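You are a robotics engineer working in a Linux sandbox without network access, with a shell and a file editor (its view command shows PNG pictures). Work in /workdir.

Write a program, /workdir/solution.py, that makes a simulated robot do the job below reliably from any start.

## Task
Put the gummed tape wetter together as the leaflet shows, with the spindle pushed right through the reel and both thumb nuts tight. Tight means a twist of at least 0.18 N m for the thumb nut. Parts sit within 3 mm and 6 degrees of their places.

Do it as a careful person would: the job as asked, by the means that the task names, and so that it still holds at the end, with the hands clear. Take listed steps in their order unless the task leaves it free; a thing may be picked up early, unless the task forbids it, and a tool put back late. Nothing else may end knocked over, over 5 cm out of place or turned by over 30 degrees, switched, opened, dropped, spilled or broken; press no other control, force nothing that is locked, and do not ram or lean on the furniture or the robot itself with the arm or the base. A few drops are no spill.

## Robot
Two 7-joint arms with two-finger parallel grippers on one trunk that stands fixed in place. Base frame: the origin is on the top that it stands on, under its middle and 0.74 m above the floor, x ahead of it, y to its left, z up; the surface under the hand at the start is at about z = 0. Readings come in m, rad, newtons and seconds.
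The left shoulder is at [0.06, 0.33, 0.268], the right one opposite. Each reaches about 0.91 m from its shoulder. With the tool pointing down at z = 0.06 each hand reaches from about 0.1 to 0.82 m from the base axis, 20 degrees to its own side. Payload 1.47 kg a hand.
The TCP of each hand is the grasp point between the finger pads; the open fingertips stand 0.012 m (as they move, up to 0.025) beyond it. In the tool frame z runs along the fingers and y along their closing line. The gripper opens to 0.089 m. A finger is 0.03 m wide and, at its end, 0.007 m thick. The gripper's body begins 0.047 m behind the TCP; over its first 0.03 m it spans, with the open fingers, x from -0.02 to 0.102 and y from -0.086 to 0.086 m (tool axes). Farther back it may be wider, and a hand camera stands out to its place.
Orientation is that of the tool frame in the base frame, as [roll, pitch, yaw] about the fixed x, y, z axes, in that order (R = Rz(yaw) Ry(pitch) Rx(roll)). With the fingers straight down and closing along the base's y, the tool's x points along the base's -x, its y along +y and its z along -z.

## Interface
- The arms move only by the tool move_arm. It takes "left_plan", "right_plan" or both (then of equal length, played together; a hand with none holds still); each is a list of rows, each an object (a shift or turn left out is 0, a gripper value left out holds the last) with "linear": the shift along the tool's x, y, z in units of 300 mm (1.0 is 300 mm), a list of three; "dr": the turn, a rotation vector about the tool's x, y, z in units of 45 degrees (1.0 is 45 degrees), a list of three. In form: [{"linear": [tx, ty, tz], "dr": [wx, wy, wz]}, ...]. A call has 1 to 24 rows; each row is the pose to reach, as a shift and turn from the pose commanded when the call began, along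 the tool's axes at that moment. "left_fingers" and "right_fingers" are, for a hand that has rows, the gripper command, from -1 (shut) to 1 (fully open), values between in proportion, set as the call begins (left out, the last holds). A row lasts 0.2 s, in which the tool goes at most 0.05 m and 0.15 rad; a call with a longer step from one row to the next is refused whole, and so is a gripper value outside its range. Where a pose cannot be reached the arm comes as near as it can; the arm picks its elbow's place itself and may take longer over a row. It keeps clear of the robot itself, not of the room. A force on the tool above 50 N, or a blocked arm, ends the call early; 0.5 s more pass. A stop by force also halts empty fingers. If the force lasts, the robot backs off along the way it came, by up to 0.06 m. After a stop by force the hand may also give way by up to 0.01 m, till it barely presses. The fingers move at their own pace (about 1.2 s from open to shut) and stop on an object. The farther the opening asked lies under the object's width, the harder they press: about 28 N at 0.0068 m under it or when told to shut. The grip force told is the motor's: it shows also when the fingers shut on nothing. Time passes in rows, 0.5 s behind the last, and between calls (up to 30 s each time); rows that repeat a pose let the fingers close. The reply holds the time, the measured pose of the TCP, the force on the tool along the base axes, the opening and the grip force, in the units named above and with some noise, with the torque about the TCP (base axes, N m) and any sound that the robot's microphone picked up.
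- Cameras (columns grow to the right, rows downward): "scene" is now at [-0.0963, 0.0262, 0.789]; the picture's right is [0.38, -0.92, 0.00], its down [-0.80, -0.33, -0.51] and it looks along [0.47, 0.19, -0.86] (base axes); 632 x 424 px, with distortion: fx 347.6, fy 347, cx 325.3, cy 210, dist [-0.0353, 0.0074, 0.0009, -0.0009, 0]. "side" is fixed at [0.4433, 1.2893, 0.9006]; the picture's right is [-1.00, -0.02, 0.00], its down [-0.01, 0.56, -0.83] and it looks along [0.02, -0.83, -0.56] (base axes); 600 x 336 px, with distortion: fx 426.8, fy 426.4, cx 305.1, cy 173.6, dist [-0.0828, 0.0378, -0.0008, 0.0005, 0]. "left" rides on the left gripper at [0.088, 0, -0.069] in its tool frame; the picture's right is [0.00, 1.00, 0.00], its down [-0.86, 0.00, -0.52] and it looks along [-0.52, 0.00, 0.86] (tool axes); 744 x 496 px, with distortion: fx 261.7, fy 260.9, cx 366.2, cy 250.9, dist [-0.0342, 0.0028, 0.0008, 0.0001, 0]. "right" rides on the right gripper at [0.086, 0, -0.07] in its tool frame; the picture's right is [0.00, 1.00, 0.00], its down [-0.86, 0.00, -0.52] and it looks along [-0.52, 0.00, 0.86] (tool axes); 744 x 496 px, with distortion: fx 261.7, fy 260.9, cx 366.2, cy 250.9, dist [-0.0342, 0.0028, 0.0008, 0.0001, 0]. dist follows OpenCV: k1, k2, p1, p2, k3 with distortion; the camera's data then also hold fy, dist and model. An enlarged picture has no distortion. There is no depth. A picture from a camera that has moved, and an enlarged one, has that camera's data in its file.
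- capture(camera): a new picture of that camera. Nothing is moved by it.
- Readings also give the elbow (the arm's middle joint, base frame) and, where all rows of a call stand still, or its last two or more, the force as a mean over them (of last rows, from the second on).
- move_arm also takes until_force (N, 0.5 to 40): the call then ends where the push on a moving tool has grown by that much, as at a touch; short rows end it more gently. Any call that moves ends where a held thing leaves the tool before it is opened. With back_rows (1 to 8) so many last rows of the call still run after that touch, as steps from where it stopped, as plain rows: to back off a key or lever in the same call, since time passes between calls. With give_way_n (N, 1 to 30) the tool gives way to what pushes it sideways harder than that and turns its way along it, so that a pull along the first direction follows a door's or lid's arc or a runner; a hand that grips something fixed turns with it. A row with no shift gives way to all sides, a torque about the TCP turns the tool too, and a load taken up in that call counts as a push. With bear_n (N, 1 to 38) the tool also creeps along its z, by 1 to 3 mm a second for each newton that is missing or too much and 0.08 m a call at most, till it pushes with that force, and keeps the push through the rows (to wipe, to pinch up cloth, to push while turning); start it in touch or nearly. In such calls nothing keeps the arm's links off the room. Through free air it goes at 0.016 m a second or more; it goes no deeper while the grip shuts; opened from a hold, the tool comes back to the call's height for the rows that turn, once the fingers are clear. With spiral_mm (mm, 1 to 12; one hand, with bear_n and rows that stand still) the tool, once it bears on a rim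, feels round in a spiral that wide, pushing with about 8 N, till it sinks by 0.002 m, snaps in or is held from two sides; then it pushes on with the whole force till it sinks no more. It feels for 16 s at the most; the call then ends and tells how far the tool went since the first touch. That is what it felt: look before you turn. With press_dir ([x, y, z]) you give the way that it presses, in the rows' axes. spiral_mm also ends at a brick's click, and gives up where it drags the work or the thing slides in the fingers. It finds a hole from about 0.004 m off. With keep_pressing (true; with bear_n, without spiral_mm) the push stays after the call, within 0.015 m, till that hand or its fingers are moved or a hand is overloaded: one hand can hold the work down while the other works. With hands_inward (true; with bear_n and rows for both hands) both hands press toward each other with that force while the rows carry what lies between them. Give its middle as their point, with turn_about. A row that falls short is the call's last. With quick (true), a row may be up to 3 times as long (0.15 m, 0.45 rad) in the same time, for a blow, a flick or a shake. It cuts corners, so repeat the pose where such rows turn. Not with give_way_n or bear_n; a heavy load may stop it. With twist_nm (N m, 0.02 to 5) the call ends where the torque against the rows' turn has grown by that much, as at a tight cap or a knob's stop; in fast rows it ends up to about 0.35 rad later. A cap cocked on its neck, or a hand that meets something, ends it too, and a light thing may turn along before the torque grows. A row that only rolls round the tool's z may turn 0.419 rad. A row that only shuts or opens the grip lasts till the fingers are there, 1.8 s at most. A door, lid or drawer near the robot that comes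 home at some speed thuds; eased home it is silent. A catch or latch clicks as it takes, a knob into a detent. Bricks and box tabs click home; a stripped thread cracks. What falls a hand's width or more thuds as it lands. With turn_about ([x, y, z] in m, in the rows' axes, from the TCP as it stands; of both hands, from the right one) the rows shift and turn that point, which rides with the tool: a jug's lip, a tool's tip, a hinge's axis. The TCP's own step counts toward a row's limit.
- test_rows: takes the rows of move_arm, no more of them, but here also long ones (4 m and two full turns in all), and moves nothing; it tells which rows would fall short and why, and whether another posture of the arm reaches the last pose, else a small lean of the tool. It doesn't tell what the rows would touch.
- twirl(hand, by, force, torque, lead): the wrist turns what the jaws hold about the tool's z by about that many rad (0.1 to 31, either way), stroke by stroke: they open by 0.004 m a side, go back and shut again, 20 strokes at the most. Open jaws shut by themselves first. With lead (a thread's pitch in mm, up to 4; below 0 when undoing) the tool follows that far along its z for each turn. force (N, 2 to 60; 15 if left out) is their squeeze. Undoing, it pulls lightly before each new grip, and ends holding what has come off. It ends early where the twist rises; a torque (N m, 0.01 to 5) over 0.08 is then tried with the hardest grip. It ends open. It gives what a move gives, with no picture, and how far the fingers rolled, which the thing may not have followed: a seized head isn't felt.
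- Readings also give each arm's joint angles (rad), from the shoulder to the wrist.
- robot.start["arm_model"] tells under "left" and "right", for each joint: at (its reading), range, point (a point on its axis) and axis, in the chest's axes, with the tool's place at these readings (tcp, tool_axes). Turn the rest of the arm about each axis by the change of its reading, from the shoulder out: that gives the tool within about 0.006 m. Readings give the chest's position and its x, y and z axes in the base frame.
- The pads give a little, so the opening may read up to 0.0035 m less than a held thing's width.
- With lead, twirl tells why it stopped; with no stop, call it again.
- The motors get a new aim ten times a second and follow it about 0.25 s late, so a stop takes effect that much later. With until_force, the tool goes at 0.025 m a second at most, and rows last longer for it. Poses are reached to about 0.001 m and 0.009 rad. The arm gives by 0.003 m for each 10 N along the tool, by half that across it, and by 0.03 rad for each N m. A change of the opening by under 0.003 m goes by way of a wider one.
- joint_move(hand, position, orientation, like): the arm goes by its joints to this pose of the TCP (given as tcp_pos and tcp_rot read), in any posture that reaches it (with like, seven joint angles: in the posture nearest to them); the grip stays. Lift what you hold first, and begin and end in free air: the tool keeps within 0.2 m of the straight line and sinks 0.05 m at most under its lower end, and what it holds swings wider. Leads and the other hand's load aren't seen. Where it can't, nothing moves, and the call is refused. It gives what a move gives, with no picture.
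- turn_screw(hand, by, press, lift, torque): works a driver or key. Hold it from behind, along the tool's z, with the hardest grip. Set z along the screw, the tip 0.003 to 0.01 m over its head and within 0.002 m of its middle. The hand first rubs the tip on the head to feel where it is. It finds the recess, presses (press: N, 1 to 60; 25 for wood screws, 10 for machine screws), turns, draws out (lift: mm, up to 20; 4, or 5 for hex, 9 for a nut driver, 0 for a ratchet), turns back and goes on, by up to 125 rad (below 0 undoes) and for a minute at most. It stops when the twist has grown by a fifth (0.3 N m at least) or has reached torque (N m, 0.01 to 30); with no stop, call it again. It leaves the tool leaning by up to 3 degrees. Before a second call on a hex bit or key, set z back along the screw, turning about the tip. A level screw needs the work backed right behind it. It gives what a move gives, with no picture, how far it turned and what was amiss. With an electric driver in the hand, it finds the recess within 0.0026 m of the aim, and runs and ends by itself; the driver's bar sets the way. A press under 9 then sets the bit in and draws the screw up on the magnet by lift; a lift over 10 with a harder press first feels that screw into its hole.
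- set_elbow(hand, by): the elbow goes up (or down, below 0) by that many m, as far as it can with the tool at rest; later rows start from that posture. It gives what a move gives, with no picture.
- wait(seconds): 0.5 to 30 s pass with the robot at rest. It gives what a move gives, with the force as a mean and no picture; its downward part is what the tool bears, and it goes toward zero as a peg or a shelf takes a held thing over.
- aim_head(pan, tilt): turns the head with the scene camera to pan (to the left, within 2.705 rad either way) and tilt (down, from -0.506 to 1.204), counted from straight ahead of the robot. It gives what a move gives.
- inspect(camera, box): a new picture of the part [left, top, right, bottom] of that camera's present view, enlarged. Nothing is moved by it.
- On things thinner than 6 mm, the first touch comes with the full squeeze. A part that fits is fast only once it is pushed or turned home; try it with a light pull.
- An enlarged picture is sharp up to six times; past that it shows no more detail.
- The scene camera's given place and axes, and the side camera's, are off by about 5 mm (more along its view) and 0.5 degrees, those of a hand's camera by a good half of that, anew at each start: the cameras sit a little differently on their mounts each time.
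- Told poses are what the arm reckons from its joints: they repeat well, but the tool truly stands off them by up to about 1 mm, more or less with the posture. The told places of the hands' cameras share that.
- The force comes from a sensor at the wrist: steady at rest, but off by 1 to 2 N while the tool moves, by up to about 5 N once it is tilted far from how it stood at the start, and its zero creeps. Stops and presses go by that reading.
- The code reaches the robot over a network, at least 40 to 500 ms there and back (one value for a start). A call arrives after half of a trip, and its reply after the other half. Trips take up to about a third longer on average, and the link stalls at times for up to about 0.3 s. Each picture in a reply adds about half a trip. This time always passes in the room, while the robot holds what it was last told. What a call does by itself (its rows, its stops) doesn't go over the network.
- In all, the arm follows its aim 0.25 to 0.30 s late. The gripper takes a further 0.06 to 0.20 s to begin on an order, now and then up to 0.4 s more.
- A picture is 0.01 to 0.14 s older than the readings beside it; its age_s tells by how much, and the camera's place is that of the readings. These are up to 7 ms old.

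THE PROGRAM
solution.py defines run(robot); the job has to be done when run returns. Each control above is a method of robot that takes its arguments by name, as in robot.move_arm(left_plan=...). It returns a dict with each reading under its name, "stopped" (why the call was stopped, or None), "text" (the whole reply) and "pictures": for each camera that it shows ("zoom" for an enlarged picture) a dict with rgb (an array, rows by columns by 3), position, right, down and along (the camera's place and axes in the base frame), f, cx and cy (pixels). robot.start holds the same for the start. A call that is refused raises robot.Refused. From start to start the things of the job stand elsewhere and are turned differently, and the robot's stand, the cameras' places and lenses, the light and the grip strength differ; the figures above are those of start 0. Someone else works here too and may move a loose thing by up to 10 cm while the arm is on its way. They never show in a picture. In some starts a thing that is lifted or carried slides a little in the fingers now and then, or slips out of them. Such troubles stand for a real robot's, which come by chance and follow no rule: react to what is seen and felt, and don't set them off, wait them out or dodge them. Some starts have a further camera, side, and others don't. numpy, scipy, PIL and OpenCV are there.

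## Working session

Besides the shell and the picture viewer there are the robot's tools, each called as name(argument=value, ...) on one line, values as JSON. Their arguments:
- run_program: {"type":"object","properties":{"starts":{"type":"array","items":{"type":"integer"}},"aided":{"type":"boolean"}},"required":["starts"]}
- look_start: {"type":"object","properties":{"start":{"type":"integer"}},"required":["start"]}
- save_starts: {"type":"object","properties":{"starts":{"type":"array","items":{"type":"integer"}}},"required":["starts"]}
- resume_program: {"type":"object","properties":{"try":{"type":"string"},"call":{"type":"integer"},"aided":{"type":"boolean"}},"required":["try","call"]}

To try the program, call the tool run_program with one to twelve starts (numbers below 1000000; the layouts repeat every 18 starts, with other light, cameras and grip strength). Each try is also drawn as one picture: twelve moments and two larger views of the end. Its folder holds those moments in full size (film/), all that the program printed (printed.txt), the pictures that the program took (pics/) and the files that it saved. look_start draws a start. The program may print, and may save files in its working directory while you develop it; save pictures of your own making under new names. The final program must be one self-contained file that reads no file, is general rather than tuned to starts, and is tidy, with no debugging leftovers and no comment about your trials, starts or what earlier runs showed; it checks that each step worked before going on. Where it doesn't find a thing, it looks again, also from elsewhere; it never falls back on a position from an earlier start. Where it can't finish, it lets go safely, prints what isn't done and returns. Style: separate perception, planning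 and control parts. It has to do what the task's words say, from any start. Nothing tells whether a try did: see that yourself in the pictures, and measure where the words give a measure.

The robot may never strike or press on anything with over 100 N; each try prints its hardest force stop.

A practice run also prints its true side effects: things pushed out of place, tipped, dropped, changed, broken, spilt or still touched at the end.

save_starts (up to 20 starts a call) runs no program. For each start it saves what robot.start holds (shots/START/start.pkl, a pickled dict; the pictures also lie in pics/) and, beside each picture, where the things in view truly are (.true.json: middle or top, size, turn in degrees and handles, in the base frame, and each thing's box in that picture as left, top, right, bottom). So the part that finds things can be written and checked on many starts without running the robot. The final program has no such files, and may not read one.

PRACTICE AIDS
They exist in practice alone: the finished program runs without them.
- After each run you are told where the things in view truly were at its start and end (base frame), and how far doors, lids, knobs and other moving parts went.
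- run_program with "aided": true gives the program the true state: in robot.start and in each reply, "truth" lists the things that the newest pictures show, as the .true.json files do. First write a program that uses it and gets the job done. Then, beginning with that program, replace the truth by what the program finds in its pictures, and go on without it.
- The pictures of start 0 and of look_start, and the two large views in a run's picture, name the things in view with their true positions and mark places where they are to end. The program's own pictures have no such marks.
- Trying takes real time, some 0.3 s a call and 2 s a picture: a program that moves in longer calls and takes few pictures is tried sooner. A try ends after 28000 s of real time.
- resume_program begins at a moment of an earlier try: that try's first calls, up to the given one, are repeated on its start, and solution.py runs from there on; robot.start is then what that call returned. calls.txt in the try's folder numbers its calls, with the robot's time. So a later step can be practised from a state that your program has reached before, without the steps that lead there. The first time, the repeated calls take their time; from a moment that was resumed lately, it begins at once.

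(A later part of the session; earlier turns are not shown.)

```bash
cd /workdir; sed -n 331,600p src/4_plan.py; cat src/5_body.py
```

```text
def plan_puts(room, hand, thing, hold, goal):
    works = goal.place @ thing.kind.alike() @ hold.tool
    readies = pose(goal.way_out * (goal.travel + CLEAR)) @ works
    return stances(room, hand, works, readies, hold.width + PUT_PLAY, [thing], MM, SWIVELS)


@dataclass(eq=False)
class Transfer:
    hold: Hold
    pick: Stance
    put: Stance
    goal: Goal
    onward: float = 0.0          # the cost of what is left to do after it

    @property
    def cost(self):
        carry = joint_span(self.pick.posture, self.put.posture)
        return self.hold.cost + self.pick.cost + self.put.cost + 3 * carry + self.onward


def cheapest(options):
    return min(filter(None, options), key=lambda option: option.cost, default=None)


def plan_transfer(room, thing, goal):
    """The best way to bring a part to its goal in one grip, if there is one."""
    best = None
    pitches = (0,) if thing.kind in (REEL, NUT) else LEANS[:5]
    for hold, hand in product(holds_of(thing, thing.kind.grips[:1], pitches), HANDS):
        if best and best.hold.cost + best.pick.cost < hold.cost + 3:
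            break
        puts = plan_puts(room, hand, thing, hold, goal)
        picks = plan_picks(room, hand, thing, hold) if puts else []
        best = cheapest([best, *(Transfer(hold, pick, put, goal) for pick, put in product(picks[:8], puts[:8]))])
    return best


def free_goals(room, thing, near):
    """Places on the bench with room for a hand all round, the nearest first."""
    spots = room.spots
    gaps = np.min([room.point_gaps(spots + (0, 0, z), [thing], 0.03) for z in (0.01, 0.08)], 0)
    off_columns = np.min([norm(spots[:, :2] - arm.shoulder[:2], axis=1) for arm in room.arms.values()], 0)
    merit = 8 * gaps + 4 * np.minimum(off_columns, 0.3) + 4 * np.minimum(norm(spots, axis=1), 0.22) \
        - norm(spots[:, :2] - near[:2], axis=1)
    merit[(gaps < 0.015) | (spots[:, 0] < 0.05)] = -np.inf
    while merit.max() > -np.inf:
        spot = spots[merit.argmax()]
        merit[norm(spots - spot, axis=1) < 0.06] = -np.inf
        for turn in (0,) if thing.kind is NUT else (0, 90, -90, 180)[:4 // len(thing.kind.flips)]:
            yield Goal(pose(spot + Z * thing.kind.rest, Z * (yaw_of(thing.place) + turn * DEG)), Z, 0.02)


def plan_relay(room, thing, goal):
    """A transfer to a free place on the bench from where the part can go on to its goal."""
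    picks = []
    for hold, hand in product(holds_of(thing, thing.kind.grips, (*LEANS, -45, 45)), HANDS):
        if len(picks) < 4 or hold.cost < picks[0][0] - 3:
            picks += [(hold.cost + pick.cost, hold, pick) for pick in plan_picks(room, hand, thing, hold)[:1]]
            picks.sort(key=lambda pick: pick[0])
    best, lying = None, thing.place
    for stop in islice(free_goals(room, thing, lying[:3, 3]), 24 if picks else 0):
        thing.place = stop.place
        onward = plan_transfer(room, thing, goal)
        thing.place = lying
        for _, hold, pick in picks[:6] if onward else ():
            puts = plan_puts(room, pick.hand, thing, hold, stop)
            best = cheapest([best, *(Transfer(hold, pick, put, stop, onward.cost) for put in puts[:8])])
        if best and best.put.cost < 10 + best.pick.cost / 2 and onward and onward.pick.cost < 6:
            break
    return best


def joint_span(a, b):
    """Roughly how far the arm's outer parts go between two postures."""
    return norm((a - b) * (0.55, 0.5, 0.35, 0.4, 0.25, 0.25, 0.12), axis=-1)


class Course:
    """The room that an arm has, with what it holds, on its way between two postures."""

    def __init__(self, room, hand, ends, points, skip, balls):
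        self.room, self.hand, self.arm = room, hand, room.arms[hand]
        self.points, self.skip, self.balls = points, skip, balls
        self.ends, self.end_gaps = ends, self.gaps(ends)

    def gaps(self, postures):
        """For each posture the gaps round the hand, round the links, to the other arm and over the bench."""
        tools = self.arm.forward(postures)[2]
        to_other = np.minimum(rider_gaps(tools, self.points, self.balls),
                              ball_gaps(self.arm.links(postures)[:, 2:], self.balls).min(1))
        return np.c_[self.room.hand_gaps(tools, self.points, self.skip), self.room.arm_gaps(self.hand, postures),
                     to_other, lowest(tools, self.points) - self.room.floor]

    def advance(self, start, end, margin):
        """How far a straight move keeps the margin; near the two ends it may be as close as it is there."""
        path = np.linspace(start, end, int(joint_span(start, end) / 0.02) + 2)
        for first in range(1, len(path), 16):
            chunk = path[first:first + 16]
            wanted = (self.end_gaps + 3 * margin * joint_span(chunk[:, None], self.ends)[..., None]).min(1) - 2 * MM
            tight = (self.gaps(chunk) < np.minimum(wanted, margin)).any(1)
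            if tight.any():
                return path[max(0, first + tight.argmax() - 2)]
        return end

    def passable(self, route, margin):
        return all(self.advance(start, end, margin) is end for start, end in zip(route, route[1:]))

    def arches(self):
        """Routes that go straight, and then ever higher and closer to the shoulder."""
        arm, (start, goal) = self.arm, self.ends
        yield [start, goal]
        for height, inward in ((0.14, 0), (0.19, 0), (0.24, 0), (0.14, 0.5), (0.3, 0), (0.22, 1), (0.3, 0.5), (0.37, 1)):
            tools = arm.forward(self.ends)[2]
            tools[:, 2, 3] = np.maximum(tools[:, 2, 3], height)
            outward = tools[:, :2, 3] - arm.shoulder[:2]
            tools[:, :2, 3] += inward * (0.27 * unit(outward) - outward)
            vias = arm.solve(tools, self.ends, 2)[0]
            vias[:, 6] = np.clip(vias[:, 6], arm.low[6] + 0.1, arm.high[6] - 0.1)
            yield [start, *vias[abs(vias - self.ends).max(1) > 0.03], goal]

    def explore(self, margin):
        """A route through postures drawn at random, found by growing a tree of clear moves from either end."""
        trees = [[[end]] for end in self.ends]

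        def grow(tree, target):
            route = min(tree, key=lambda route: joint_span(route[-1], target))
            reached = self.advance(route[-1], target, margin)
            if reached is target or joint_span(route[-1], reached) > 0.03:
                tree.append([*route, reached])
            return reached is target

        for turn, target in enumerate(RANDOM.choice(self.room.roomy(self.hand, self.room.floor + 0.04, margin), 400)):
            grow(trees[turn % 2], target)
            if grow(trees[1 - turn % 2], trees[turn % 2][-1][-1]):
                return self.shortened(trees[0][-1] + trees[1][-1][-2::-1], margin)
        return None

    def shortened(self, route, margin):
        for _ in range(2):
            route = [stop for a, b in zip(route, route[1:]) for stop in (a, (a + b) / 2)] + route[-1:]
            kept, index = route[:1], 0
            while index < len(route) - 1:
                index = next((far for far in range(len(route) - 1, index + 1, -1)
                              if self.passable([route[index], route[far]], margin)), index + 1)
                kept.append(route[index])
            route = kept
        return route


def plain_moves(arm, start, end):
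    """Divides a move till the tool keeps so near to a straight line that joint_move goes it without a detour."""
    spots = arm.forward(np.linspace(start, end, 9))[2][:, :3, 3]
    bulge = norm(spots - np.linspace(spots[0], spots[-1], 9), axis=1).max()
    if bulge < 0.14 and spots[:, 2].min() > spots[[0, -1], 2].min() - 0.03:
        return [end]
    return plain_moves(arm, start, (start + end) / 2) + plain_moves(arm, (start + end) / 2, end)


def plan_route(course, thorough):
    """Waypoints in joint space along a course, as low and direct as is clear, or None."""
    if course.end_gaps[1, :3].min() < -4 * MM:
        return None
    arches = list(course.arches())
    route = next((route for margin in (0.025, 0.013) for route in arches if course.passable(route, margin)), None)
    if route is None and thorough:
        route = course.explore(0.015)
    return route and [stop for start, end in zip(route, route[1:]) for stop in plain_moves(course.arm, start, end)]


def plan_parking(room, hand, posture, busy, passed):
    """Postures that are better out of the way than the present one, best first.

    The busy balls are where work is to be done, the passed ones lie on the way there.
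    """
    arm = room.arms[hand]
    postures = np.vstack([posture, room.roomy(hand, max(0.25, room.floor + 0.05), 0.025)])
    balls = arm.balls(postures)
    crowding = sum(weight * (ramp(ball_gaps(balls, avoid), 0.06, -0.06) ** 2).sum(1)
                   for weight, avoid in ((40, busy), (6, passed)))
    across = np.maximum(0, 0.15 - balls[:, -4, 1] * np.sign(arm.shoulder[1]))
    costs = crowding + joint_span(postures, posture) + 4 * across * (crowding[0] > 0.3)
    return [postures[index] for index in np.argsort(costs)[:12] if costs[index] < costs[0] - 0.3]


def coverage(room, picture, cells, tool=None, balls=None):
    """How well a hand's picture shows each point, or would from another pose of the tool (0 to 1)."""
    move, balls = (np.eye(4), picture.balls) if tool is None else (tool @ inv(picture.tool), balls)
    eye, moved = apply(move, picture.eye), apply(inv(move), cells)
    quality = ramp(norm(cells - eye, axis=1), 0.66, 0.5) * ramp(unit(eye - cells)[:, 2], 0.5, 0.72)
    quality *= picture.inside(picture.project(moved)[0], 25)
    seen = np.flatnonzero(quality)
    quality[seen] *= ~(behind_balls(eye, cells[seen], balls)
                       | behind_bodies(eye, cells[seen], [(shape, move @ place) for shape, place in picture.blockers[1:]]
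                                       + [picture.blockers[0], *room.bodies()], 4 * MM))
    return quality


def plan_views(room, hand, picture, cells, height):
    """Stances from which the hand's camera might look over the bench, each with how well it shows the cells."""
    arm = room.arms[hand]
    tools = arm.downward(grid(np.arange(-100, 101, 25) * DEG, (0.24, 0.36, 0.48), [height], np.arange(0, 360, 45) * DEG))
    return [(stance, coverage(room, picture, cells, stance.work,
                              np.vstack([room.fixed, arm.links(stance.posture[None])[0, :-3]])))
            for stance in stances(room, hand, tools, tools, 0.089, least_gap=0.03) if stance.cost < 6]


def plan_calibration(room, hand, frame):
    """Three stances from which the hand's camera sees the frame from different sides."""
    spots = grid((-0.08, 0, 0.08), np.arange(0, 360, 30), (0.16, 0.21))
    tools = np.array([frame @ pose((x, 0, z), Z * turn * DEG) @ DOWN for x, turn, z in spots])
    found = stances(room, hand, tools, tools, 0.089, least_gap=0.02)
    chosen = []
    for _ in range(3):
        def cost(stance):
            turns = [angle_between(stance.work[:3, 0], other.work[:3, 0]) for other in chosen]
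            return stance.cost + 10 * abs(spots[stance.index, 0]) - 6 * min([*turns, 1.6])
        chosen += sorted(found, key=cost)[:1]
    return sorted(chosen, key=lambda stance: stance.posture[6])


def plan_strokes(room, hand, posture, upright, nut, balls):
    """The least and the most that the tool may be turned about its z from the upright pose over a nut."""
    arm = room.arms[hand]
    angles = np.arange(-24, 25) * 0.1
    tools = np.array([upright @ turned(Z, angle) for angle in angles])
    wrist = posture[6] + angles * np.sign(arm.axes[6] @ arm.tool[:3, 2])
    points = hand_points(round((NUT.grips[0].width * MM + PUT_PLAY) / MM))
    gaps = np.minimum(room.hand_gaps(tools, points, [nut]), rider_gaps(tools, points, balls))
    free = (gaps > min(2 * MM, gaps[24] - 0.5 * MM)) & (abs(wrist) < arm.high[6] - 0.2)
    back, on = (np.argmin(np.r_[side, False]) for side in (free[23::-1], free[25:]))
    return -0.1 * min(back, 24 - on), 0.1 * on


def squared_hold(found, planned, kind):
    """The hold once the shut fingers have centred the part and squared it up with their pads."""
    part = inv(found)
    turns = part @ kind.alike()
    nominal = inv(planned)
    part = turns[np.einsum("nij,ij->n", turns[:, :3, :3], nominal[:3, :3]).argmax()]
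    result = pose(turn=Y * rotvec(part @ planned)[1]) @ nominal
    result[:3, 3] = part[0, 3], nominal[1, 3], part[2, 3]
    return inv(result)


# =============================================================================================
# Control: the robot's controls, in terms of poses
# =============================================================================================

class Body:
    """The arms, the hands and the cameras."""
    FULL_OPENING = 0.0888

    def __init__(self, robot):
        self.robot = robot
        self.readings = robot.start
        chest = pose(robot.start["chest position"])
        chest[:3, :3] = np.transpose(robot.start["chest axes"])
        self.arms = {hand: Arm(robot.start["arm_model"][hand], chest) for hand in HANDS}
        self.aims = {hand: self.tool(hand) for hand in HANDS}
        self.mounts = {hand: np.eye(4) for hand in HANDS}
        self.wide = {}

    def call(self, control, **arguments):
        """Runs a control and returns why it was stopped, if it was."""
        try:
            self.readings = getattr(self.robot, control)(**arguments)
        except self.robot.Refused as refusal:
            raise Setback(f"{control} was refused: {refusal}") from refusal
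        return self.readings["stopped"]

    def tool(self, hand):
        turn = Rotation.from_euler("xyz", self.readings[f"{hand}_tcp_rot"])
        return pose(self.readings[f"{hand}_tcp_pos"], turn.as_rotvec())

    def posture(self, hand):
        return np.array(self.readings[f"{hand}_joint angles"])

    def opening(self, hand):
        return self.readings[f"{hand}_grip_width"]

    def twist(self, hand):
        """The torque with which a thing resists a turn about the tool's z."""
        return -np.array(self.readings[f"{hand}_ft_torque"]) @ self.tool(hand)[:3, 2]

    def swing(self, hand, posture, tool=None):
        """Moves by the joints to a posture."""
        tool = self.arms[hand].tool_at(posture) if tool is None else tool
        stopped = self.call("joint_move", hand=hand, position=tool[:3, 3].tolist(), like=posture.tolist(),
                            orientation=Rotation.from_rotvec(rotvec(tool)).as_euler("xyz").tolist())
        self.aims[hand] = self.tool(hand) if stopped else tool
        return stopped

    def glide(self, hand, *legs, **options):
        """Moves in straight lines; each leg is a pose and the length of the rows that lead to it."""
        if apart(self.aims[hand], self.tool(hand)) > 6 * MM:
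            self.aims[hand] = self.tool(hand)
        path = [self.aims[hand]]
        for goal, stride in legs:
            shift, turn = goal[:3, 3] - path[-1][:3, 3], rotvec(inv(path[-1]) @ goal)
            rolling = norm(shift) < 1e-6 and norm(turn[:2]) < 1e-6
            count = int(max(norm(shift) / stride, norm(turn) / (0.4 if rolling else 0.1))) + 1
            path += [shifted(path[-1], shift * share) @ pose(turn=turn * share)
                     for share in np.arange(1, count + 1) / count]
        for first in range(1, len(path), 24):
            chunk = path[first:first + 24]
            rows = [{"linear": (row[:3, 3] / 0.3).tolist(), "dr": (rotvec(row) / (45 * DEG)).tolist()}
                    for row in inv(self.aims[hand]) @ chunk]
            stopped = self.call("move_arm", **{f"{hand}_plan": rows}, **options)
            self.aims[hand] = self.tool(hand) if stopped else chunk[-1]
            if stopped:
                return stopped
        return None

    def settle(self, hand, goal, across):
        """Goes to a pose nearby, and makes up for what the joints lag square to the given direction."""
        aim = goal
        for _ in range(3):
            stopped = self.glide(hand, (aim, 0.02))
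            miss = goal[:3, 3] - self.tool(hand)[:3, 3]
            miss -= across * (miss @ across)
            if stopped or not 0.45 * MM < norm(miss) < 4 * MM:
                break
            aim = shifted(aim, 0.7 * miss)
        return stopped

    def fingers(self, hand, opening):
        if abs(opening - self.opening(hand)) > MM:
            order = float(np.clip(2 * opening / self.FULL_OPENING - 1, -1, 1))
            self.call("move_arm", **{f"{hand}_plan": [{}], f"{hand}_fingers": order})

    def feel_in(self, hand, direction, push):
        """Bears on a rim, feels round for the way in, and pushes on along it."""
        self.call("move_arm", **{f"{hand}_plan": [{}] * 3}, bear_n=push, spiral_mm=3,
                  press_dir=(direction @ self.aims[hand][:3, :3]).tolist())
        self.aims[hand] = self.tool(hand)

    def balls(self, hand):
        return self.arms[hand].balls(self.posture(hand)[None])[0]

    def hand_picture(self, hand, data):
        own = self.arms[hand].links(self.posture(hand)[None])[0, :-3]
        balls = np.vstack([fixed_balls(self.arms), own, self.balls(other_hand(hand))])
        picture = Picture(data, hand, balls, self.tool(hand), self.opening(hand))
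        picture.place = picture.told @ self.mounts[hand]
        return picture

    def picture(self, hand):
        self.wide[hand] = self.hand_picture(hand, self.robot.capture(camera=hand)["pictures"][hand])
        return self.wide[hand]

    def close_up(self, hand, points):
        """An enlarged picture round some points."""
        wide = self.wide[hand]
        pixels = np.clip(wide.project(apply(wide.tool @ inv(self.tool(hand)), points))[0], 0, wide.size)
        half = np.clip(max(np.ptp(pixels, axis=0) / wide.size) * 0.65, 1 / 11, 0.5) * wide.size
        middle = np.clip((pixels.min(0) + pixels.max(0)) / 2, half, wide.size - half)
        box = np.r_[middle - half, middle + half].astype(int).tolist()
        return self.hand_picture(hand, self.robot.inspect(camera=hand, box=box)["pictures"]["zoom"])

    def head_picture(self, pan, tilt):
        self.call("aim_head", pan=pan, tilt=tilt)
        balls = np.vstack([fixed_balls(self.arms), *map(self.balls, HANDS)])
        return Picture(self.robot.capture(camera="scene")["pictures"]["scene"], "scene", balls)
```

```bash
cd /workdir; sed -n 1,270p src/6_job.py
```

```text
# =============================================================================================
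# Control: moving about, looking, handling, and the job
# =============================================================================================

@dataclass(eq=False)
class Load:
    hand: str
    thing: Thing
    hold: Hold
    sure: bool = True            # whether the hold is known well enough to fit the part
    catches: int = 0             # how often it has been caught on its way in


class Pilot:
    """Takes the arms from place to place, clear of the room and of each other, and minds the load."""

    def __init__(self, body, room):
        self.body, self.room = body, room
        self.load = None
        self.stance = None

    def check(self, hand, stopped=None):
        """Raises a setback if a move was stopped, or if the load is no longer held as it was."""
        body, load = self.body, self.load
        if load:
            name, width = load.thing.kind.name, load.hold.width
            load.thing.place = body.tool(load.hand) @ inv(load.hold.tool)
            if abs(body.opening(load.hand) - width) > 2.5 * MM or "left the tool" in (stopped or ""):
                body.call("wait", seconds=2)
                load.hold.width, load.sure = body.opening(load.hand), False
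                if load.hold.width > 3 * MM:
                    raise Setback(f"the {name} has shifted in the fingers")
                self.load = None
                self.room.things.remove(load.thing)
                body.fingers(load.hand, width + PUT_PLAY)
                raise Surprise(f"the {name} has slipped out of the fingers", load.thing.place)
        if stopped:
            raise Surprise(stopped, body.tool(hand))

    def glide(self, hand, *legs, **options):
        self.check(hand, self.body.glide(hand, *legs, **options))

    def settle(self, hand, goal, across):
        self.check(hand, self.body.settle(hand, goal, across))

    def route(self, hand, posture, thorough):
        body, points, skip = self.body, hand_points(round(self.body.opening(hand) / MM)), []
        if self.load and self.load.hand == hand:
            skip = [self.load.thing]
            points = np.vstack([points, apply(inv(self.load.hold.tool), skip[0].kind.shape.hull_points())])
        ends = np.array([body.posture(hand), posture])
        return plan_route(Course(self.room, hand, ends, points, skip, body.balls(other_hand(hand))), thorough)

    def follow(self, hand, route, tool=None):
        for waypoint in route[:-1]:
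            self.check(hand, self.body.swing(hand, waypoint))
        self.check(hand, self.body.swing(hand, route[-1], tool))

    def park(self, hand, busy, passed):
        """Moves an arm away from some balls, if it is near them."""
        postures = plan_parking(self.room, hand, self.body.posture(hand), busy, passed)
        for thorough, posture in [*product([False], postures[:8]), *product([True], postures[::4])]:
            if route := self.route(hand, posture, thorough):
                return self.follow(hand, route)

    def make_way(self, hand, stances):
        """Parks the other arm if it is near the way of this one through the stances."""
        postures = np.array([self.body.posture(hand), *(p for s in stances for p in (s.posture, s.work_posture))])
        path = np.vstack([np.linspace(a, b, int(joint_span(a, b) / 0.15) + 2) for a, b in zip(postures, postures[1:])])
        arm = self.body.arms[hand]
        self.park(other_hand(hand), np.vstack(arm.balls(postures[1:])), np.vstack(arm.balls(path)))

    def stand(self, stance):
        self.stance = stance
        self.make_way(stance.hand, [stance])
        route = self.route(stance.hand, stance.posture, True)
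        if not route:
            raise Setback(f"there is no clear route for the {stance.hand} arm")
        self.follow(stance.hand, route, stance.ready)


class Scout:
    """Finds out where things are, and keeps the room up to date."""

    def __init__(self, pilot):
        self.pilot, self.body, self.room = pilot, pilot.body, pilot.room

    def others(self, thing):
        return [other.body for other in self.room.things if other is not thing and apart(other.place, thing.place) < 0.45]

    def look_over(self, cells, height):
        """Takes pictures with the hands' cameras till each of the cells has been seen well twice."""
        pictures = [self.body.picture(hand) for hand in HANDS]
        views = [view for picture in pictures for view in plan_views(self.room, picture.camera, picture, cells, height)]
        wanted = 2 - sum(coverage(self.room, picture, cells) for picture in pictures)

        def gain(view):
            stance, shown = view
            novelty = min(1, min(apart(stance.work, picture.tool) for picture in pictures) / 0.15)
            effort = 0.04 * stance.cost + 0.3 * joint_span(stance.posture, self.body.posture(stance.hand))
            return novelty * shown @ np.maximum(wanted, 0) ** 1.5 / (0.85 + effort)

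        while views and gain(max(views, key=gain)) > min(14, len(cells) / 12):
            stance, _ = views.pop(np.argmax([gain(view) for view in views]))
            with suppress(Setback):
                self.pilot.stand(stance)
                pictures.append(self.body.picture(stance.hand))
                wanted -= coverage(self.room, pictures[-1], cells)
        return pictures

    def confirm(self, thing, pictures):
        """Where the pictures show a known thing: None if they show that it has gone."""
        others = self.others(thing)
        pictures = [p for p in best_pictures(pictures, thing, others) if p.sharpness(thing.place[:3, 3]) > 0.08]
        fit = fit_lying(thing, pictures, others, WIDE_SPANS)
        return thing.place if fit.length < 0.04 else fit.place if fit.support > 0.5 else None

    def take_stock(self, pictures, cells, kinds=STOCK):
        """Checks the things known among the cells against the pictures, and searches for those that are missing."""
        room, chart = self.room, Chart([Colours(picture) for picture in pictures], cells)
        held = self.pilot.load and self.pilot.load.thing
        for thing in [thing for thing in room.things if not thing.step and thing is not held]:
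            if norm(cells[:, :2] - thing.place[:2, 3], axis=1).min() < 0.1:
                place = self.confirm(thing, pictures)
                if thing.kind is FRAME:
                    found = search(chart, FRAME, []) if place is None else Thing(FRAME, place)
                    room.move_frame((found or thing).place)
                elif place is None:
                    room.things.remove(thing)
                else:
                    thing.place = place
        for thing in room.things:
            chart.cover(thing)
        for kind in kinds:
            while len(room.find(kind)) < STOCK[kind] and (found := search(chart, kind, room.things)):
                room.things.append(found)
                chart.cover(found)

    def calibrate(self, hand):
        """Finds how the hand's camera sits on its mount, from views of the frame from several sides."""
        frame, pictures = self.room.frame, []
        for stance in plan_calibration(self.room, hand, frame.place):
            with suppress(Setback):
                self.pilot.stand(stance)
                pictures.append(self.body.picture(hand))
        fit = fit_edges(FRAME.shape, frame.place, pictures, (0.01, 0.01, 0.0005, 0.002, 0.002, 0.03), WIDE_SPANS,
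                        self.others(frame), mount_slack=(0.004, 0.004, 0.008, 0.006, 0.006, 0.006))
        if len(pictures) > 1 and fit.support > 0.55:
            self.body.mounts[hand] = self.body.mounts[hand] @ fit.mount
            self.room.move_frame(fit.place)
        return pictures

    def survey(self):
        """Finds the bench and everything on it. The hands stay high till the tall things are known."""
        body, room = self.body, self.room
        pictures = [body.picture(hand) for hand in HANDS] + [body.head_picture(pan, 1.1) for pan in (-0.5, -1.5, 1.5, 0.5)]
        room.set_bench(*find_bench([Colours(picture) for picture in pictures]))
        room.floor = LEAFLET_TOP
        for height in (0.31, 0.36, 0.41):
            pictures = self.look_over(room.spots, height)
            self.take_stock(pictures, room.spots, (FRAME, LEAFLET))
            if room.find(FRAME) and room.find(LEAFLET):
                break
        if not room.find(FRAME):
            raise Setback("the frame was not found")
        room.floor = REEL_TOP
        pictures += [picture for hand in HANDS for picture in self.calibrate(hand)]
        for picture in pictures:
            picture.place = picture.told @ body.mounts[picture.camera]
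        self.take_stock(pictures, room.spots)
        room.floor = 0.0
        if room.missing():
            self.look_again()

    def look_again(self, near=None):
        """Looks at the bench round a pose, and then at all of it for as long as something is missing."""
        room = self.room
        areas = [] if near is None else [(room.spots[norm(room.spots[:, :2] - near[:2, 3], axis=1) < 0.22], 0.22)]
        for cells, height in [*areas, (room.spots, 0.31), (room.spots, 0.24)]:
            room.floor = LEAFLET_TOP if LEAFLET in room.missing() else REEL_TOP
            if len(cells):
                self.take_stock(self.look_over(cells, height), cells)
            room.floor = 0.0
            if not room.missing():
                break

    def lost(self, thing, why):
        """Forgets a thing, and gives the surprise that leads to a search for it."""
        self.room.things.remove(thing)
        return Surprise(f"the {thing.kind.name} {why}", thing.place)

    def sight(self, hand, thing, spans):
        """Takes a close look at a thing that lies somewhere, and notes where exactly."""
        fit = fit_lying(thing, [self.body.close_up(hand, thing.corners())], self.others(thing), spans)
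        if fit.support < 0.55:
            raise self.lost(thing, "is not where it was")
        thing.place = fit.place

    def sight_frame(self, pictures, spans):
        frame = self.room.frame
        fit = fit_edges(FRAME.shape, frame.place, pictures, (0.005, 0.005, 0.001, 0.003, 0.003, 0.02), spans, self.others(frame))
        if fit.support < 0.55:
            raise Surprise("the frame is not where it was", frame.place)
        self.room.move_frame(fit.place)

    def sight_load(self, step, spans):
        """Looks at the held part and at the frame, and notes where exactly they are."""
        body, load = self.body, self.pilot.load
        thing, tool = load.thing, body.tool(load.hand)
        seat = Thing(thing.kind, step.seat(self.room.frame.place))
        pictures = [body.picture(load.hand), body.close_up(load.hand, np.vstack([thing.corners(), seat.corners()]))]
        fit = fit_held(thing, tool, pictures[1:])
        if fit.support < 0.5:
            load.sure = False
            raise Setback(f"the {thing.kind.name} is not in the fingers as it was")
        thing.place, load.hold.tool = fit.place, inv(fit.place) @ tool
        self.sight_frame(pictures, spans)

    def sight_seat(self, hand, thing):
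        """Looks at a part that was let go in the frame, and tells whether it sits in its place."""
        pictures = [self.body.picture(hand), self.body.close_up(hand, thing.corners())]
        self.sight_frame(pictures, FINE_SPANS)
        fit = fit_lying(thing, pictures[1:], self.others(thing), FINE_SPANS)
        if fit.support < 0.45:
            raise self.lost(thing, "is not where it was let go")
        seat = thing.step.seat(self.room.frame.place)
        thing.place = fit.place
        axis = 2 if thing.kind is NUT else 1
        return apart(seat, fit.place) < 2.8 * MM and abs(seat[:3, axis] @ fit.place[:3, axis]) > np.cos(5 * DEG)


class Fitter:
    """Picks parts up, sets them down, fits them, and screws the nuts tight."""
    SNUG = 0.15    # N m, at which a quick stroke ends

    def __init__(self, scout):
        self.scout, self.pilot, self.body, self.room = scout, scout.pilot, scout.body, scout.room

    def need_room(self, work, opening, thing):
        if self.room.hand_gaps(work[None], hand_points(round(opening / MM)), [thing])[0] < 0:
            raise Setback(f"there is no room for the hand at the {thing.kind.name}")

    def grasp(self, thing, hold, stance):
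        """Goes to a part, lines the hand up with it by sight, and shuts the fingers on it."""
        body, pilot, hand = self.body, self.pilot, stance.hand
        grip, opening = inv(thing.place) @ stance.work, hold.width + PICK_PLAY
        if opening < body.opening(hand):
            body.fingers(hand, opening)
        pilot.stand(stance)
        body.fingers(hand, opening)
        try:
            self.scout.sight(hand, thing, WIDE_SPANS)
            self.need_room(thing.place @ grip, opening, thing)
            pilot.settle(hand, thing.place @ grip @ pose(-0.035 * Z), stance.work[:3, 2])
            self.scout.sight(hand, thing, FINE_SPANS)
            work = thing.place @ grip
            pilot.glide(hand, (work @ pose(-0.025 * Z), 0.005), (work, 0.004), until_force=8)
            body.fingers(hand, 0)
            if not -3.5 * MM < body.opening(hand) - hold.width < 2 * MM:
                raise Surprise(f"the fingers did not close on the {thing.kind.name}", thing.place)
        except Setback:
            body.fingers(hand, opening)
            body.glide(hand, (body.tool(hand) @ pose(-0.06 * Z), 0.015))
            raise
        held = squared_hold(inv(thing.place) @ body.tool(hand), hold.tool, thing.kind)
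        pilot.load = Load(hand, thing, Hold(held, body.opening(hand)))

    def lift(self):
```

```bash
cd /workdir; sed -n 271,520p src/6_job.py; cat dev/x_dev.py
```

```text
        """Lifts the load, or draws it out of the frame. Tells whether it has come, as a nut on its thread won't."""
        load = self.pilot.load
        hand, thing, tool = load.hand, load.thing, self.body.tool(load.hand)
        if thing.step:
            goal = goal_of(thing.step, self.room.frame.place)
            if self.body.glide(hand, (shifted(tool, goal.way_out * (goal.travel + CLEAR)), 0.003), until_force=10):
                self.pilot.check(hand)
                return False
            thing.step = None
            self.pilot.check(hand)
        else:
            lifted = shifted(tool, 0.012 * Z)
            self.pilot.glide(hand, (lifted, 0.006), (lifted @ pose(-0.08 * Z), 0.025))
        return True

    def let_go(self, load, away):
        """Opens the hand and draws it back along the fingers, then by the given shift from where it was."""
        self.pilot.load = None
        self.body.fingers(load.hand, load.hold.width + PUT_PLAY)
        tool = self.body.tool(load.hand)
        self.pilot.glide(load.hand, (tool @ pose(-0.016 * Z), 0.006), (shifted(tool, away), 0.03))

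    def set_down(self, goal):
        """Lowers the load onto the bench till it is felt to stand, and lets go."""
        load = self.pilot.load
        found = plan_puts(self.room, load.hand, load.thing, load.hold, goal)
        if not found:
            raise Setback(f"the {load.thing.kind.name} cannot be set down there")
        self.pilot.stand(found[0])
        stopped = self.body.glide(load.hand, (shifted(found[0].work, -0.02 * Z), 0.003), until_force=4)
        self.pilot.check(load.hand)
        self.let_go(load, HOVER * Z)
        if not (stopped and load.sure):
            raise self.scout.lost(load.thing, "has to be found again")

    def line_up(self, step, turn):
        """Brings the load close before its seat, by sight. Returns the tool's pose for when it is home."""
        load = self.pilot.load
        for spans in (WIDE_SPANS, FINE_SPANS):
            self.scout.sight_load(step, spans)
            goal = goal_of(step, self.room.frame.place)
            work = goal.place @ turn @ load.hold.tool
            self.need_room(work, load.hold.width + PUT_PLAY, load.thing)
            self.pilot.settle(load.hand, shifted(work, goal.way_out * (goal.travel + 0.007)), goal.way_out)
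        return work

    def push_home(self, goal, work):
        """Pushes the load in till it is stopped, and feels for the way on if that is short of its seat."""
        body, load, push = self.body, self.pilot.load, goal.step.push
        hand, start = load.hand, body.aims[load.hand]

        def short(tool):
            return (tool - work)[:3, 3] @ goal.way_out

        legs = ((goal.travel - 0.005, 0.002), (min(0.005, goal.travel - 0.005), 0.005), (-0.005, 0.0015))
        body.glide(hand, *[(shifted(start, goal.way_out * (depth - short(start))), stride) for depth, stride in legs],
                   until_force=push)
        self.pilot.check(hand)
        print("   short", round(short(body.tool(hand)) / MM, 1), bool(body.readings["stopped"]))  # DEV
        allowed = goal.travel + 1.5 * MM if load.thing.kind is NUT else 3.5 * MM
        if short(body.tool(hand)) > allowed and load.thing.kind is not NUT:
            body.feel_in(hand, -goal.way_out, push)
            self.pilot.check(hand)
            print("Setback (felt in):", load.thing.kind.name, round(short(body.tool(hand)) / MM, 1))  # DEV
        if short(body.tool(hand)) > allowed:
            load.catches += 1
            load.sure = load.catches < 2
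            raise Setback(f"the {load.thing.kind.name} is caught {short(body.tool(hand)) / MM:.0f} mm before its seat")

    def fit(self, step):
        """Puts the load into its seat, and tells whether it is seen to sit there."""
        body, pilot, load = self.body, self.pilot, self.pilot.load
        hand, thing = load.hand, load.thing
        goal = goal_of(step, self.room.frame.place)
        found = plan_puts(self.room, hand, thing, load.hold, goal)
        if not found:
            load.sure = False
            raise Setback(f"the {thing.kind.name} cannot be fitted as it is held")
        stance, turn = found[0], thing.kind.alike()[found[0].index]
        pilot.stand(stance)
        try:
            work = self.line_up(step, turn)
            goal = goal_of(step, self.room.frame.place)
            self.push_home(goal, work)
        except Setback:
            depth = (body.tool(hand) - stance.ready)[:3, 3] @ goal.way_out
            body.glide(hand, (shifted(body.tool(hand), -depth * goal.way_out), 0.008))
            raise
        thing.place, thing.step = goal.place @ turn, step
        return self.finish()

    def finish(self):
        """Leaves the load in the frame, a nut screwed tight, and tells whether it is seen to sit in its place."""
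        load, self.pilot.load = self.pilot.load, None
        goal = goal_of(load.thing.step, self.room.frame.place)
        try:
            if load.thing.kind is NUT:
                load.thing.place = goal.place
                self.screw_down(load.hand, load.thing)
        finally:
            self.let_go(load, goal.way_out * (goal.travel + CLEAR))
        return self.scout.sight_seat(load.hand, load.thing)

    def screw_down(self, hand, nut):
        """Turns a nut that the fingers hold on its stud, stroke by stroke, till it is tight."""
        body, width = self.body, NUT.grips[0].width * MM
        upright = pose(nut.place[:3, 3], Z * yaw_of(body.tool(hand))) @ DOWN \
            @ pose(Z * (NUT.grips[0].depths[0] * MM - finger_reach(width)))
        first, last = plan_strokes(self.room, hand, body.posture(hand), upright, nut, body.balls(other_hand(hand)))

        def turned_to(angle, tool=upright):
            return upright @ turned(Z, angle) @ inv(upright) @ tool, 0.01

        def angle_now():
            return rotvec(inv(upright) @ body.tool(hand))[2]

        body.glide(hand, *[turned_to(angle, body.aims[hand]) for angle in np.linspace(0, last, 7)[1:]], twist_nm=self.SNUG)
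        turned_by, snug = 0.0, False
        print("   strokes", first, last)  # DEV
        for _ in range(100):
            body.fingers(hand, width + PUT_PLAY)
            self.pilot.glide(hand, turned_to(angle_now()), turned_to(first))
            zero = body.twist(hand)
            body.fingers(hand, 0)
            if abs(body.opening(hand) - width) > 3 * MM:
                raise self.scout.lost(nut, "is not on its stud")
            if snug:
                twists = []
                for angle in np.arange(first + 0.13, last, 0.13):
                    self.pilot.glide(hand, turned_to(angle))
                    twists.append(body.twist(hand) - zero)
                    if is_tight(twists):
                        print("   twists", np.round(twists, 2))  # DEV
                        return
                    if len(twists) > 3 and max(twists[-3:]) < 0.12:
                        break
                print("   twists", np.round(twists, 2))  # DEV
                snug = max(twists[-3:]) >= 0.12
            else:
                snug = bool(body.glide(hand, turned_to(last), twist_nm=self.SNUG))
            turned_by += angle_now() - first
            print(f"   stroke {turned_by:.1f} {body.twist(hand) - zero:.2f} {snug}")  # DEV
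            if turned_by > 60:
                break
        raise Setback("the thumb nut does not come tight")


def is_tight(twists):
    """Whether the last readings of a twist are well over the 0.18 N m that is asked, though they scatter."""
    return any(len(twists) >= count and np.mean(twists[-count:]) > least for count, least in ((2, 0.28), (4, 0.25), (7, 0.22)))


class Job:
    """Goes through the leaflet's steps, and tries each again after a setback."""
    TRIES = 10

    def __init__(self, robot):
        self.body = Body(robot)
        self.room = Room(self.body.arms)
        self.pilot = Pilot(self.body, self.room)
        self.scout = Scout(self.pilot)
        self.fitter = Fitter(self.scout)
        self.done = []

    def choose(self, step):
        """The part to take for a step, and the transfer that brings it to its seat or nearer to it."""
        room, goal = self.room, goal_of(step, self.room.frame.place)
        things = [thing for thing in room.things if thing.step is step] or [thing for thing in room.find(step.kind) if not thing.step]
        for plan in (plan_transfer, plan_relay):
            options = [(thing, transfer) for thing in things if (transfer := plan(room, thing, goal))]
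            if options:
                return min(options, key=lambda option: option[1].cost)
        if things:
            raise self.scout.lost(things[0], "cannot be taken where it seems to be")
        raise Surprise(f"the {step.kind.name} was not found", goal.place)

    def put_aside(self):
        load = self.pilot.load
        for goal in islice(free_goals(self.room, load.thing, load.thing.place[:3, 3]), 40):
            if plan_puts(self.room, load.hand, load.thing, load.hold, goal):
                return self.fitter.set_down(goal)
        raise Setback(f"there is no place for the {load.thing.kind.name}")

    def advance(self, step):
        """Takes the next action toward a step, and tells whether the step is done with it."""
        if self.pilot.load and not self.pilot.load.sure:
            return self.put_aside()
        if not self.pilot.load:
            thing, transfer = self.choose(step)
            print("==", step.kind.name, transfer.pick.hand, round(transfer.cost, 1), "" if transfer.goal.step else "relay")  # DEV
            self.pilot.make_way(transfer.pick.hand, [transfer.pick, transfer.put])
            self.fitter.grasp(thing, transfer.hold, transfer.pick)
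            if not self.fitter.lift():
                return self.fitter.finish()
            if not transfer.goal.step:
                return self.fitter.set_down(transfer.goal)
        return self.fitter.fit(step)

    def do(self, step):
        self.room.shunned.clear()
        for attempt in range(1, self.TRIES + 1):
            try:
                if self.advance(step):
                    return True
            except Setback as setback:
                print(f"Setback: {setback}.")
                self.room.shunned.append(self.pilot.stance)
                if isinstance(setback, Surprise):
                    self.scout.look_again(setback.place)
                elif attempt % 4 == 0:
                    self.scout.look_again(self.pilot.stance.work)
        return False

    def withdraw(self):
        """Sets down whatever is still held, and takes both hands clear of the work."""
        for _ in range(3):
            with suppress(Setback):
                if self.pilot.load:
                    self.put_aside()
        for hand, frame in product(HANDS, self.room.find(FRAME)):
            with suppress(Setback):
                self.pilot.park(hand, *np.array([[(*frame.place[:3, 3], radius)] for radius in (0.1, 0.2)]))

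    def run(self):
        try:
            self.scout.survey()
            for step in STEPS:
                if not self.do(step):
                    break
                self.done.append(step)
        except Setback as setback:
            print(f"Setback: {setback}.")
        self.withdraw()
        left = [step.kind.name for step in STEPS[len(self.done):]]
        print(f"Not done: {', '.join(left)}." if left else "The tape wetter is together, and both thumb nuts are tight.")


def run(robot):
    Job(robot).run()


# ============================== DEV HOOKS ==============================
import time as _time, traceback as _tb
np.set_printoptions(precision=3, suppress=True, linewidth=170)
_NAMES={'tape wetter frame':FRAME,'leaflet':LEAFLET,'gummed tape reel':REEL,'reel spindle':SPINDLE,'water trough':TROUGH,'wetting roller':WETTING,'pressure roller':PRESSURE,'guide roller':GUIDE,'tear bar':BAR,'thumb nut':NUT,'reel holder':HOLDER,'roller rack':RACK,'taped trimmings bundle':BUNDLE}
_KN={id(k.shape):k.name for k in _NAMES.values()}
_S={'n':0,'truth':{}, 'fit':0}
class _Spy:
    def __init__(s,r): s._r=r; s.start=r.start; s.Refused=r.Refused; s._note(r.start)
    def _note(s,r):
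        if 'left_joint angles' in r: s._last=r
        t=r.get('truth')
        if t:
            t=t['things'] if isinstance(t,dict) else t
            _S['last']=t
            for x in t: _S['truth'][(x['name'],tuple(round(c/0.02) for c in x['centre']))]=x
    def __getattr__(s,name):
        def f(**k):
            _S['n']+=1
            try: r=getattr(s._r,name)(**k)
            except s.Refused as e:
                print(f"  [{_S['n']}] {name} REFUSED {e}")
                if name=='joint_move': print('  JM',dict(ok=0,hand=k['hand'],to=np.round(k['like'],3).tolist(),left=s._last['left_joint angles'],right=s._last['right_joint angles'],w=s._last[k['hand']+'_grip_width']))
                raise
            if name=='joint_move': _JM.append(dict(ok=1,hand=k['hand'],to=np.round(k['like'],3).tolist(),got=r[k['hand']+'_joint angles'],left=s._last['left_joint angles'],right=s._last['right_joint angles'],w=s._last[k['hand']+'_grip_width']))
            s._note(r)
            if name in('move_arm','joint_move','twirl','wait') and (VERBOSE or r['stopped']):
                h=k.get('hand') or ('left' if 'left_plan' in k else 'right')
                extra=[l for l in r['text'].split('\n') if not l.startswith(('left_','right_','time','chest','head')) and 'joints allow' not in l]
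                print(f"  [{_S['n']}] t={r['time']} {name} {h} n={len(k.get(h+'_plan',[]))} p={r[h+'_tcp_pos']} w={r[h+'_grip_width']} F={r[h+'_ft_force']} {extra or ''}")
            return r
        return f
def _draw(pic,items,others=(),gamma=.75):
    im=(255*(pic.rgb[:,:,::-1]/255.)**gamma).astype(np.uint8).copy()
    for (shape,place),col in zip(items,[(255,0,255),(0,255,0)]):
        P,_=visible_edges(shape,place,pic,others,max(.4e-3,5*norm(place[:3,3]-pic.eye)/pic.focal[0]))
        for u in pic.project(apply(place,P))[0] if len(P) else (): cv2.circle(im,(int(u[0]*16),int(u[1]*16)),14,col,-1,cv2.LINE_AA,4)
    return im
_fit_edges=fit_edges
def fit_edges(shape,guess,pictures,slack,spans,others=(),**k):
    f=_fit_edges(shape,guess,pictures,slack,spans,others,**k)
    if _S.get('quiet'): return f
    _S['fit']+=1; name=_KN.get(id(shape),'?'); d=inv(guess)@f.place
    print(f"  [{_S['n']}] fit{_S['fit']} {name} sup {f.support:.2f} len {f.length:.3f} at {f.place[:3,3].round(4)} d {(d[:3,3]/MM).round(1)} {(rotvec(d)/DEG).round(1)}"+(f" mount {(f.mount[:3,3]/MM).round(1)} {(rotvec(f.mount)/DEG).round(2)}" if 'mount_slack' in k else ''))
    if pictures and SAVE:
        im=_draw(pictures[-1],[(shape,guess),(shape,f.place)],others)
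        cv2.putText(im,f"{name} {f.support:.2f}",(200,16),0,.6,(0,255,255),2)
        cv2.imwrite(f"fit{_S['fit']:03d}.jpg",im)
    return f
def _truth_place(t):
    k=_NAMES.get(t['name']); c=list(t['centre'])
    if k is None or not k.grips: c[2]=0
    p=pose(c,Z*t['yaw']*DEG)
    if k is SPINDLE and c[2]>0.014: p=p@turned(X,t['tilt']*DEG)
    return p
def _quiet(f):
    def g(*a,**k):
        q=_S.get('quiet'); _S['quiet']=True
        try: return f(*a,**k)
        finally: _S['quiet']=q
    return g
_take_stock=_quiet(Scout.take_stock)
def _ts(s,pictures,cells,*a):
    before=list(s.room.things); _take_stock(s,pictures,cells,*a)
    print(f"  stock from {len(pictures)} pics, {len(cells)} cells: gone",[t.kind.name for t in before if t not in s.room.things],'new',[(t.kind.name,*(t.place[:3,3]/MM).round().astype(int).tolist(),round(yaw_of(t.place)/DEG)) for t in s.room.things if t not in before],'missing',[k.name for k in s.room.missing()])
    if SAVE:
        import pickle; _S['stock']=_S.get('stock',0)+1
        with open(f"stock{_S['stock']}.pkl",'wb') as f: pickle.dump(dict(pics=[vars(p)|{'blockers':None,'levels':[],'rgb':cv2.imencode('.jpg',p.rgb,[1,97])[1]} for p in pictures],cells=cells,things=[(t.kind.name,t.place,bool(t.step)) for t in before]),f) if _S['stock']>2 else None
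Scout.take_stock=_ts
_run=run
import builtins as _b
_LOG=[]; _JM=[]
def print(*a):
    line=' '.join(map(str,a)); _LOG.append(line)
    if line.startswith(('Setback','Not done','The tape','calls','Traceback')): _b.print(line if not line.startswith('Setback') else f"[{_S['n']}] "+line)
def run(robot):
    _S.update(n=0,truth={},fit=0,stock=0); _LOG.clear(); _JM.clear()
    t=_time.process_time()
    try: _run(_Spy(robot))
    except Exception: print(_tb.format_exc())
    print('calls',_S['n'],'cpu',round(_time.process_time()-t))
    open('log.txt','w').write('\n'.join(_LOG)+'\n')
    open('jm.txt','w').write('\n'.join(map(repr,_JM))+'\n')
```

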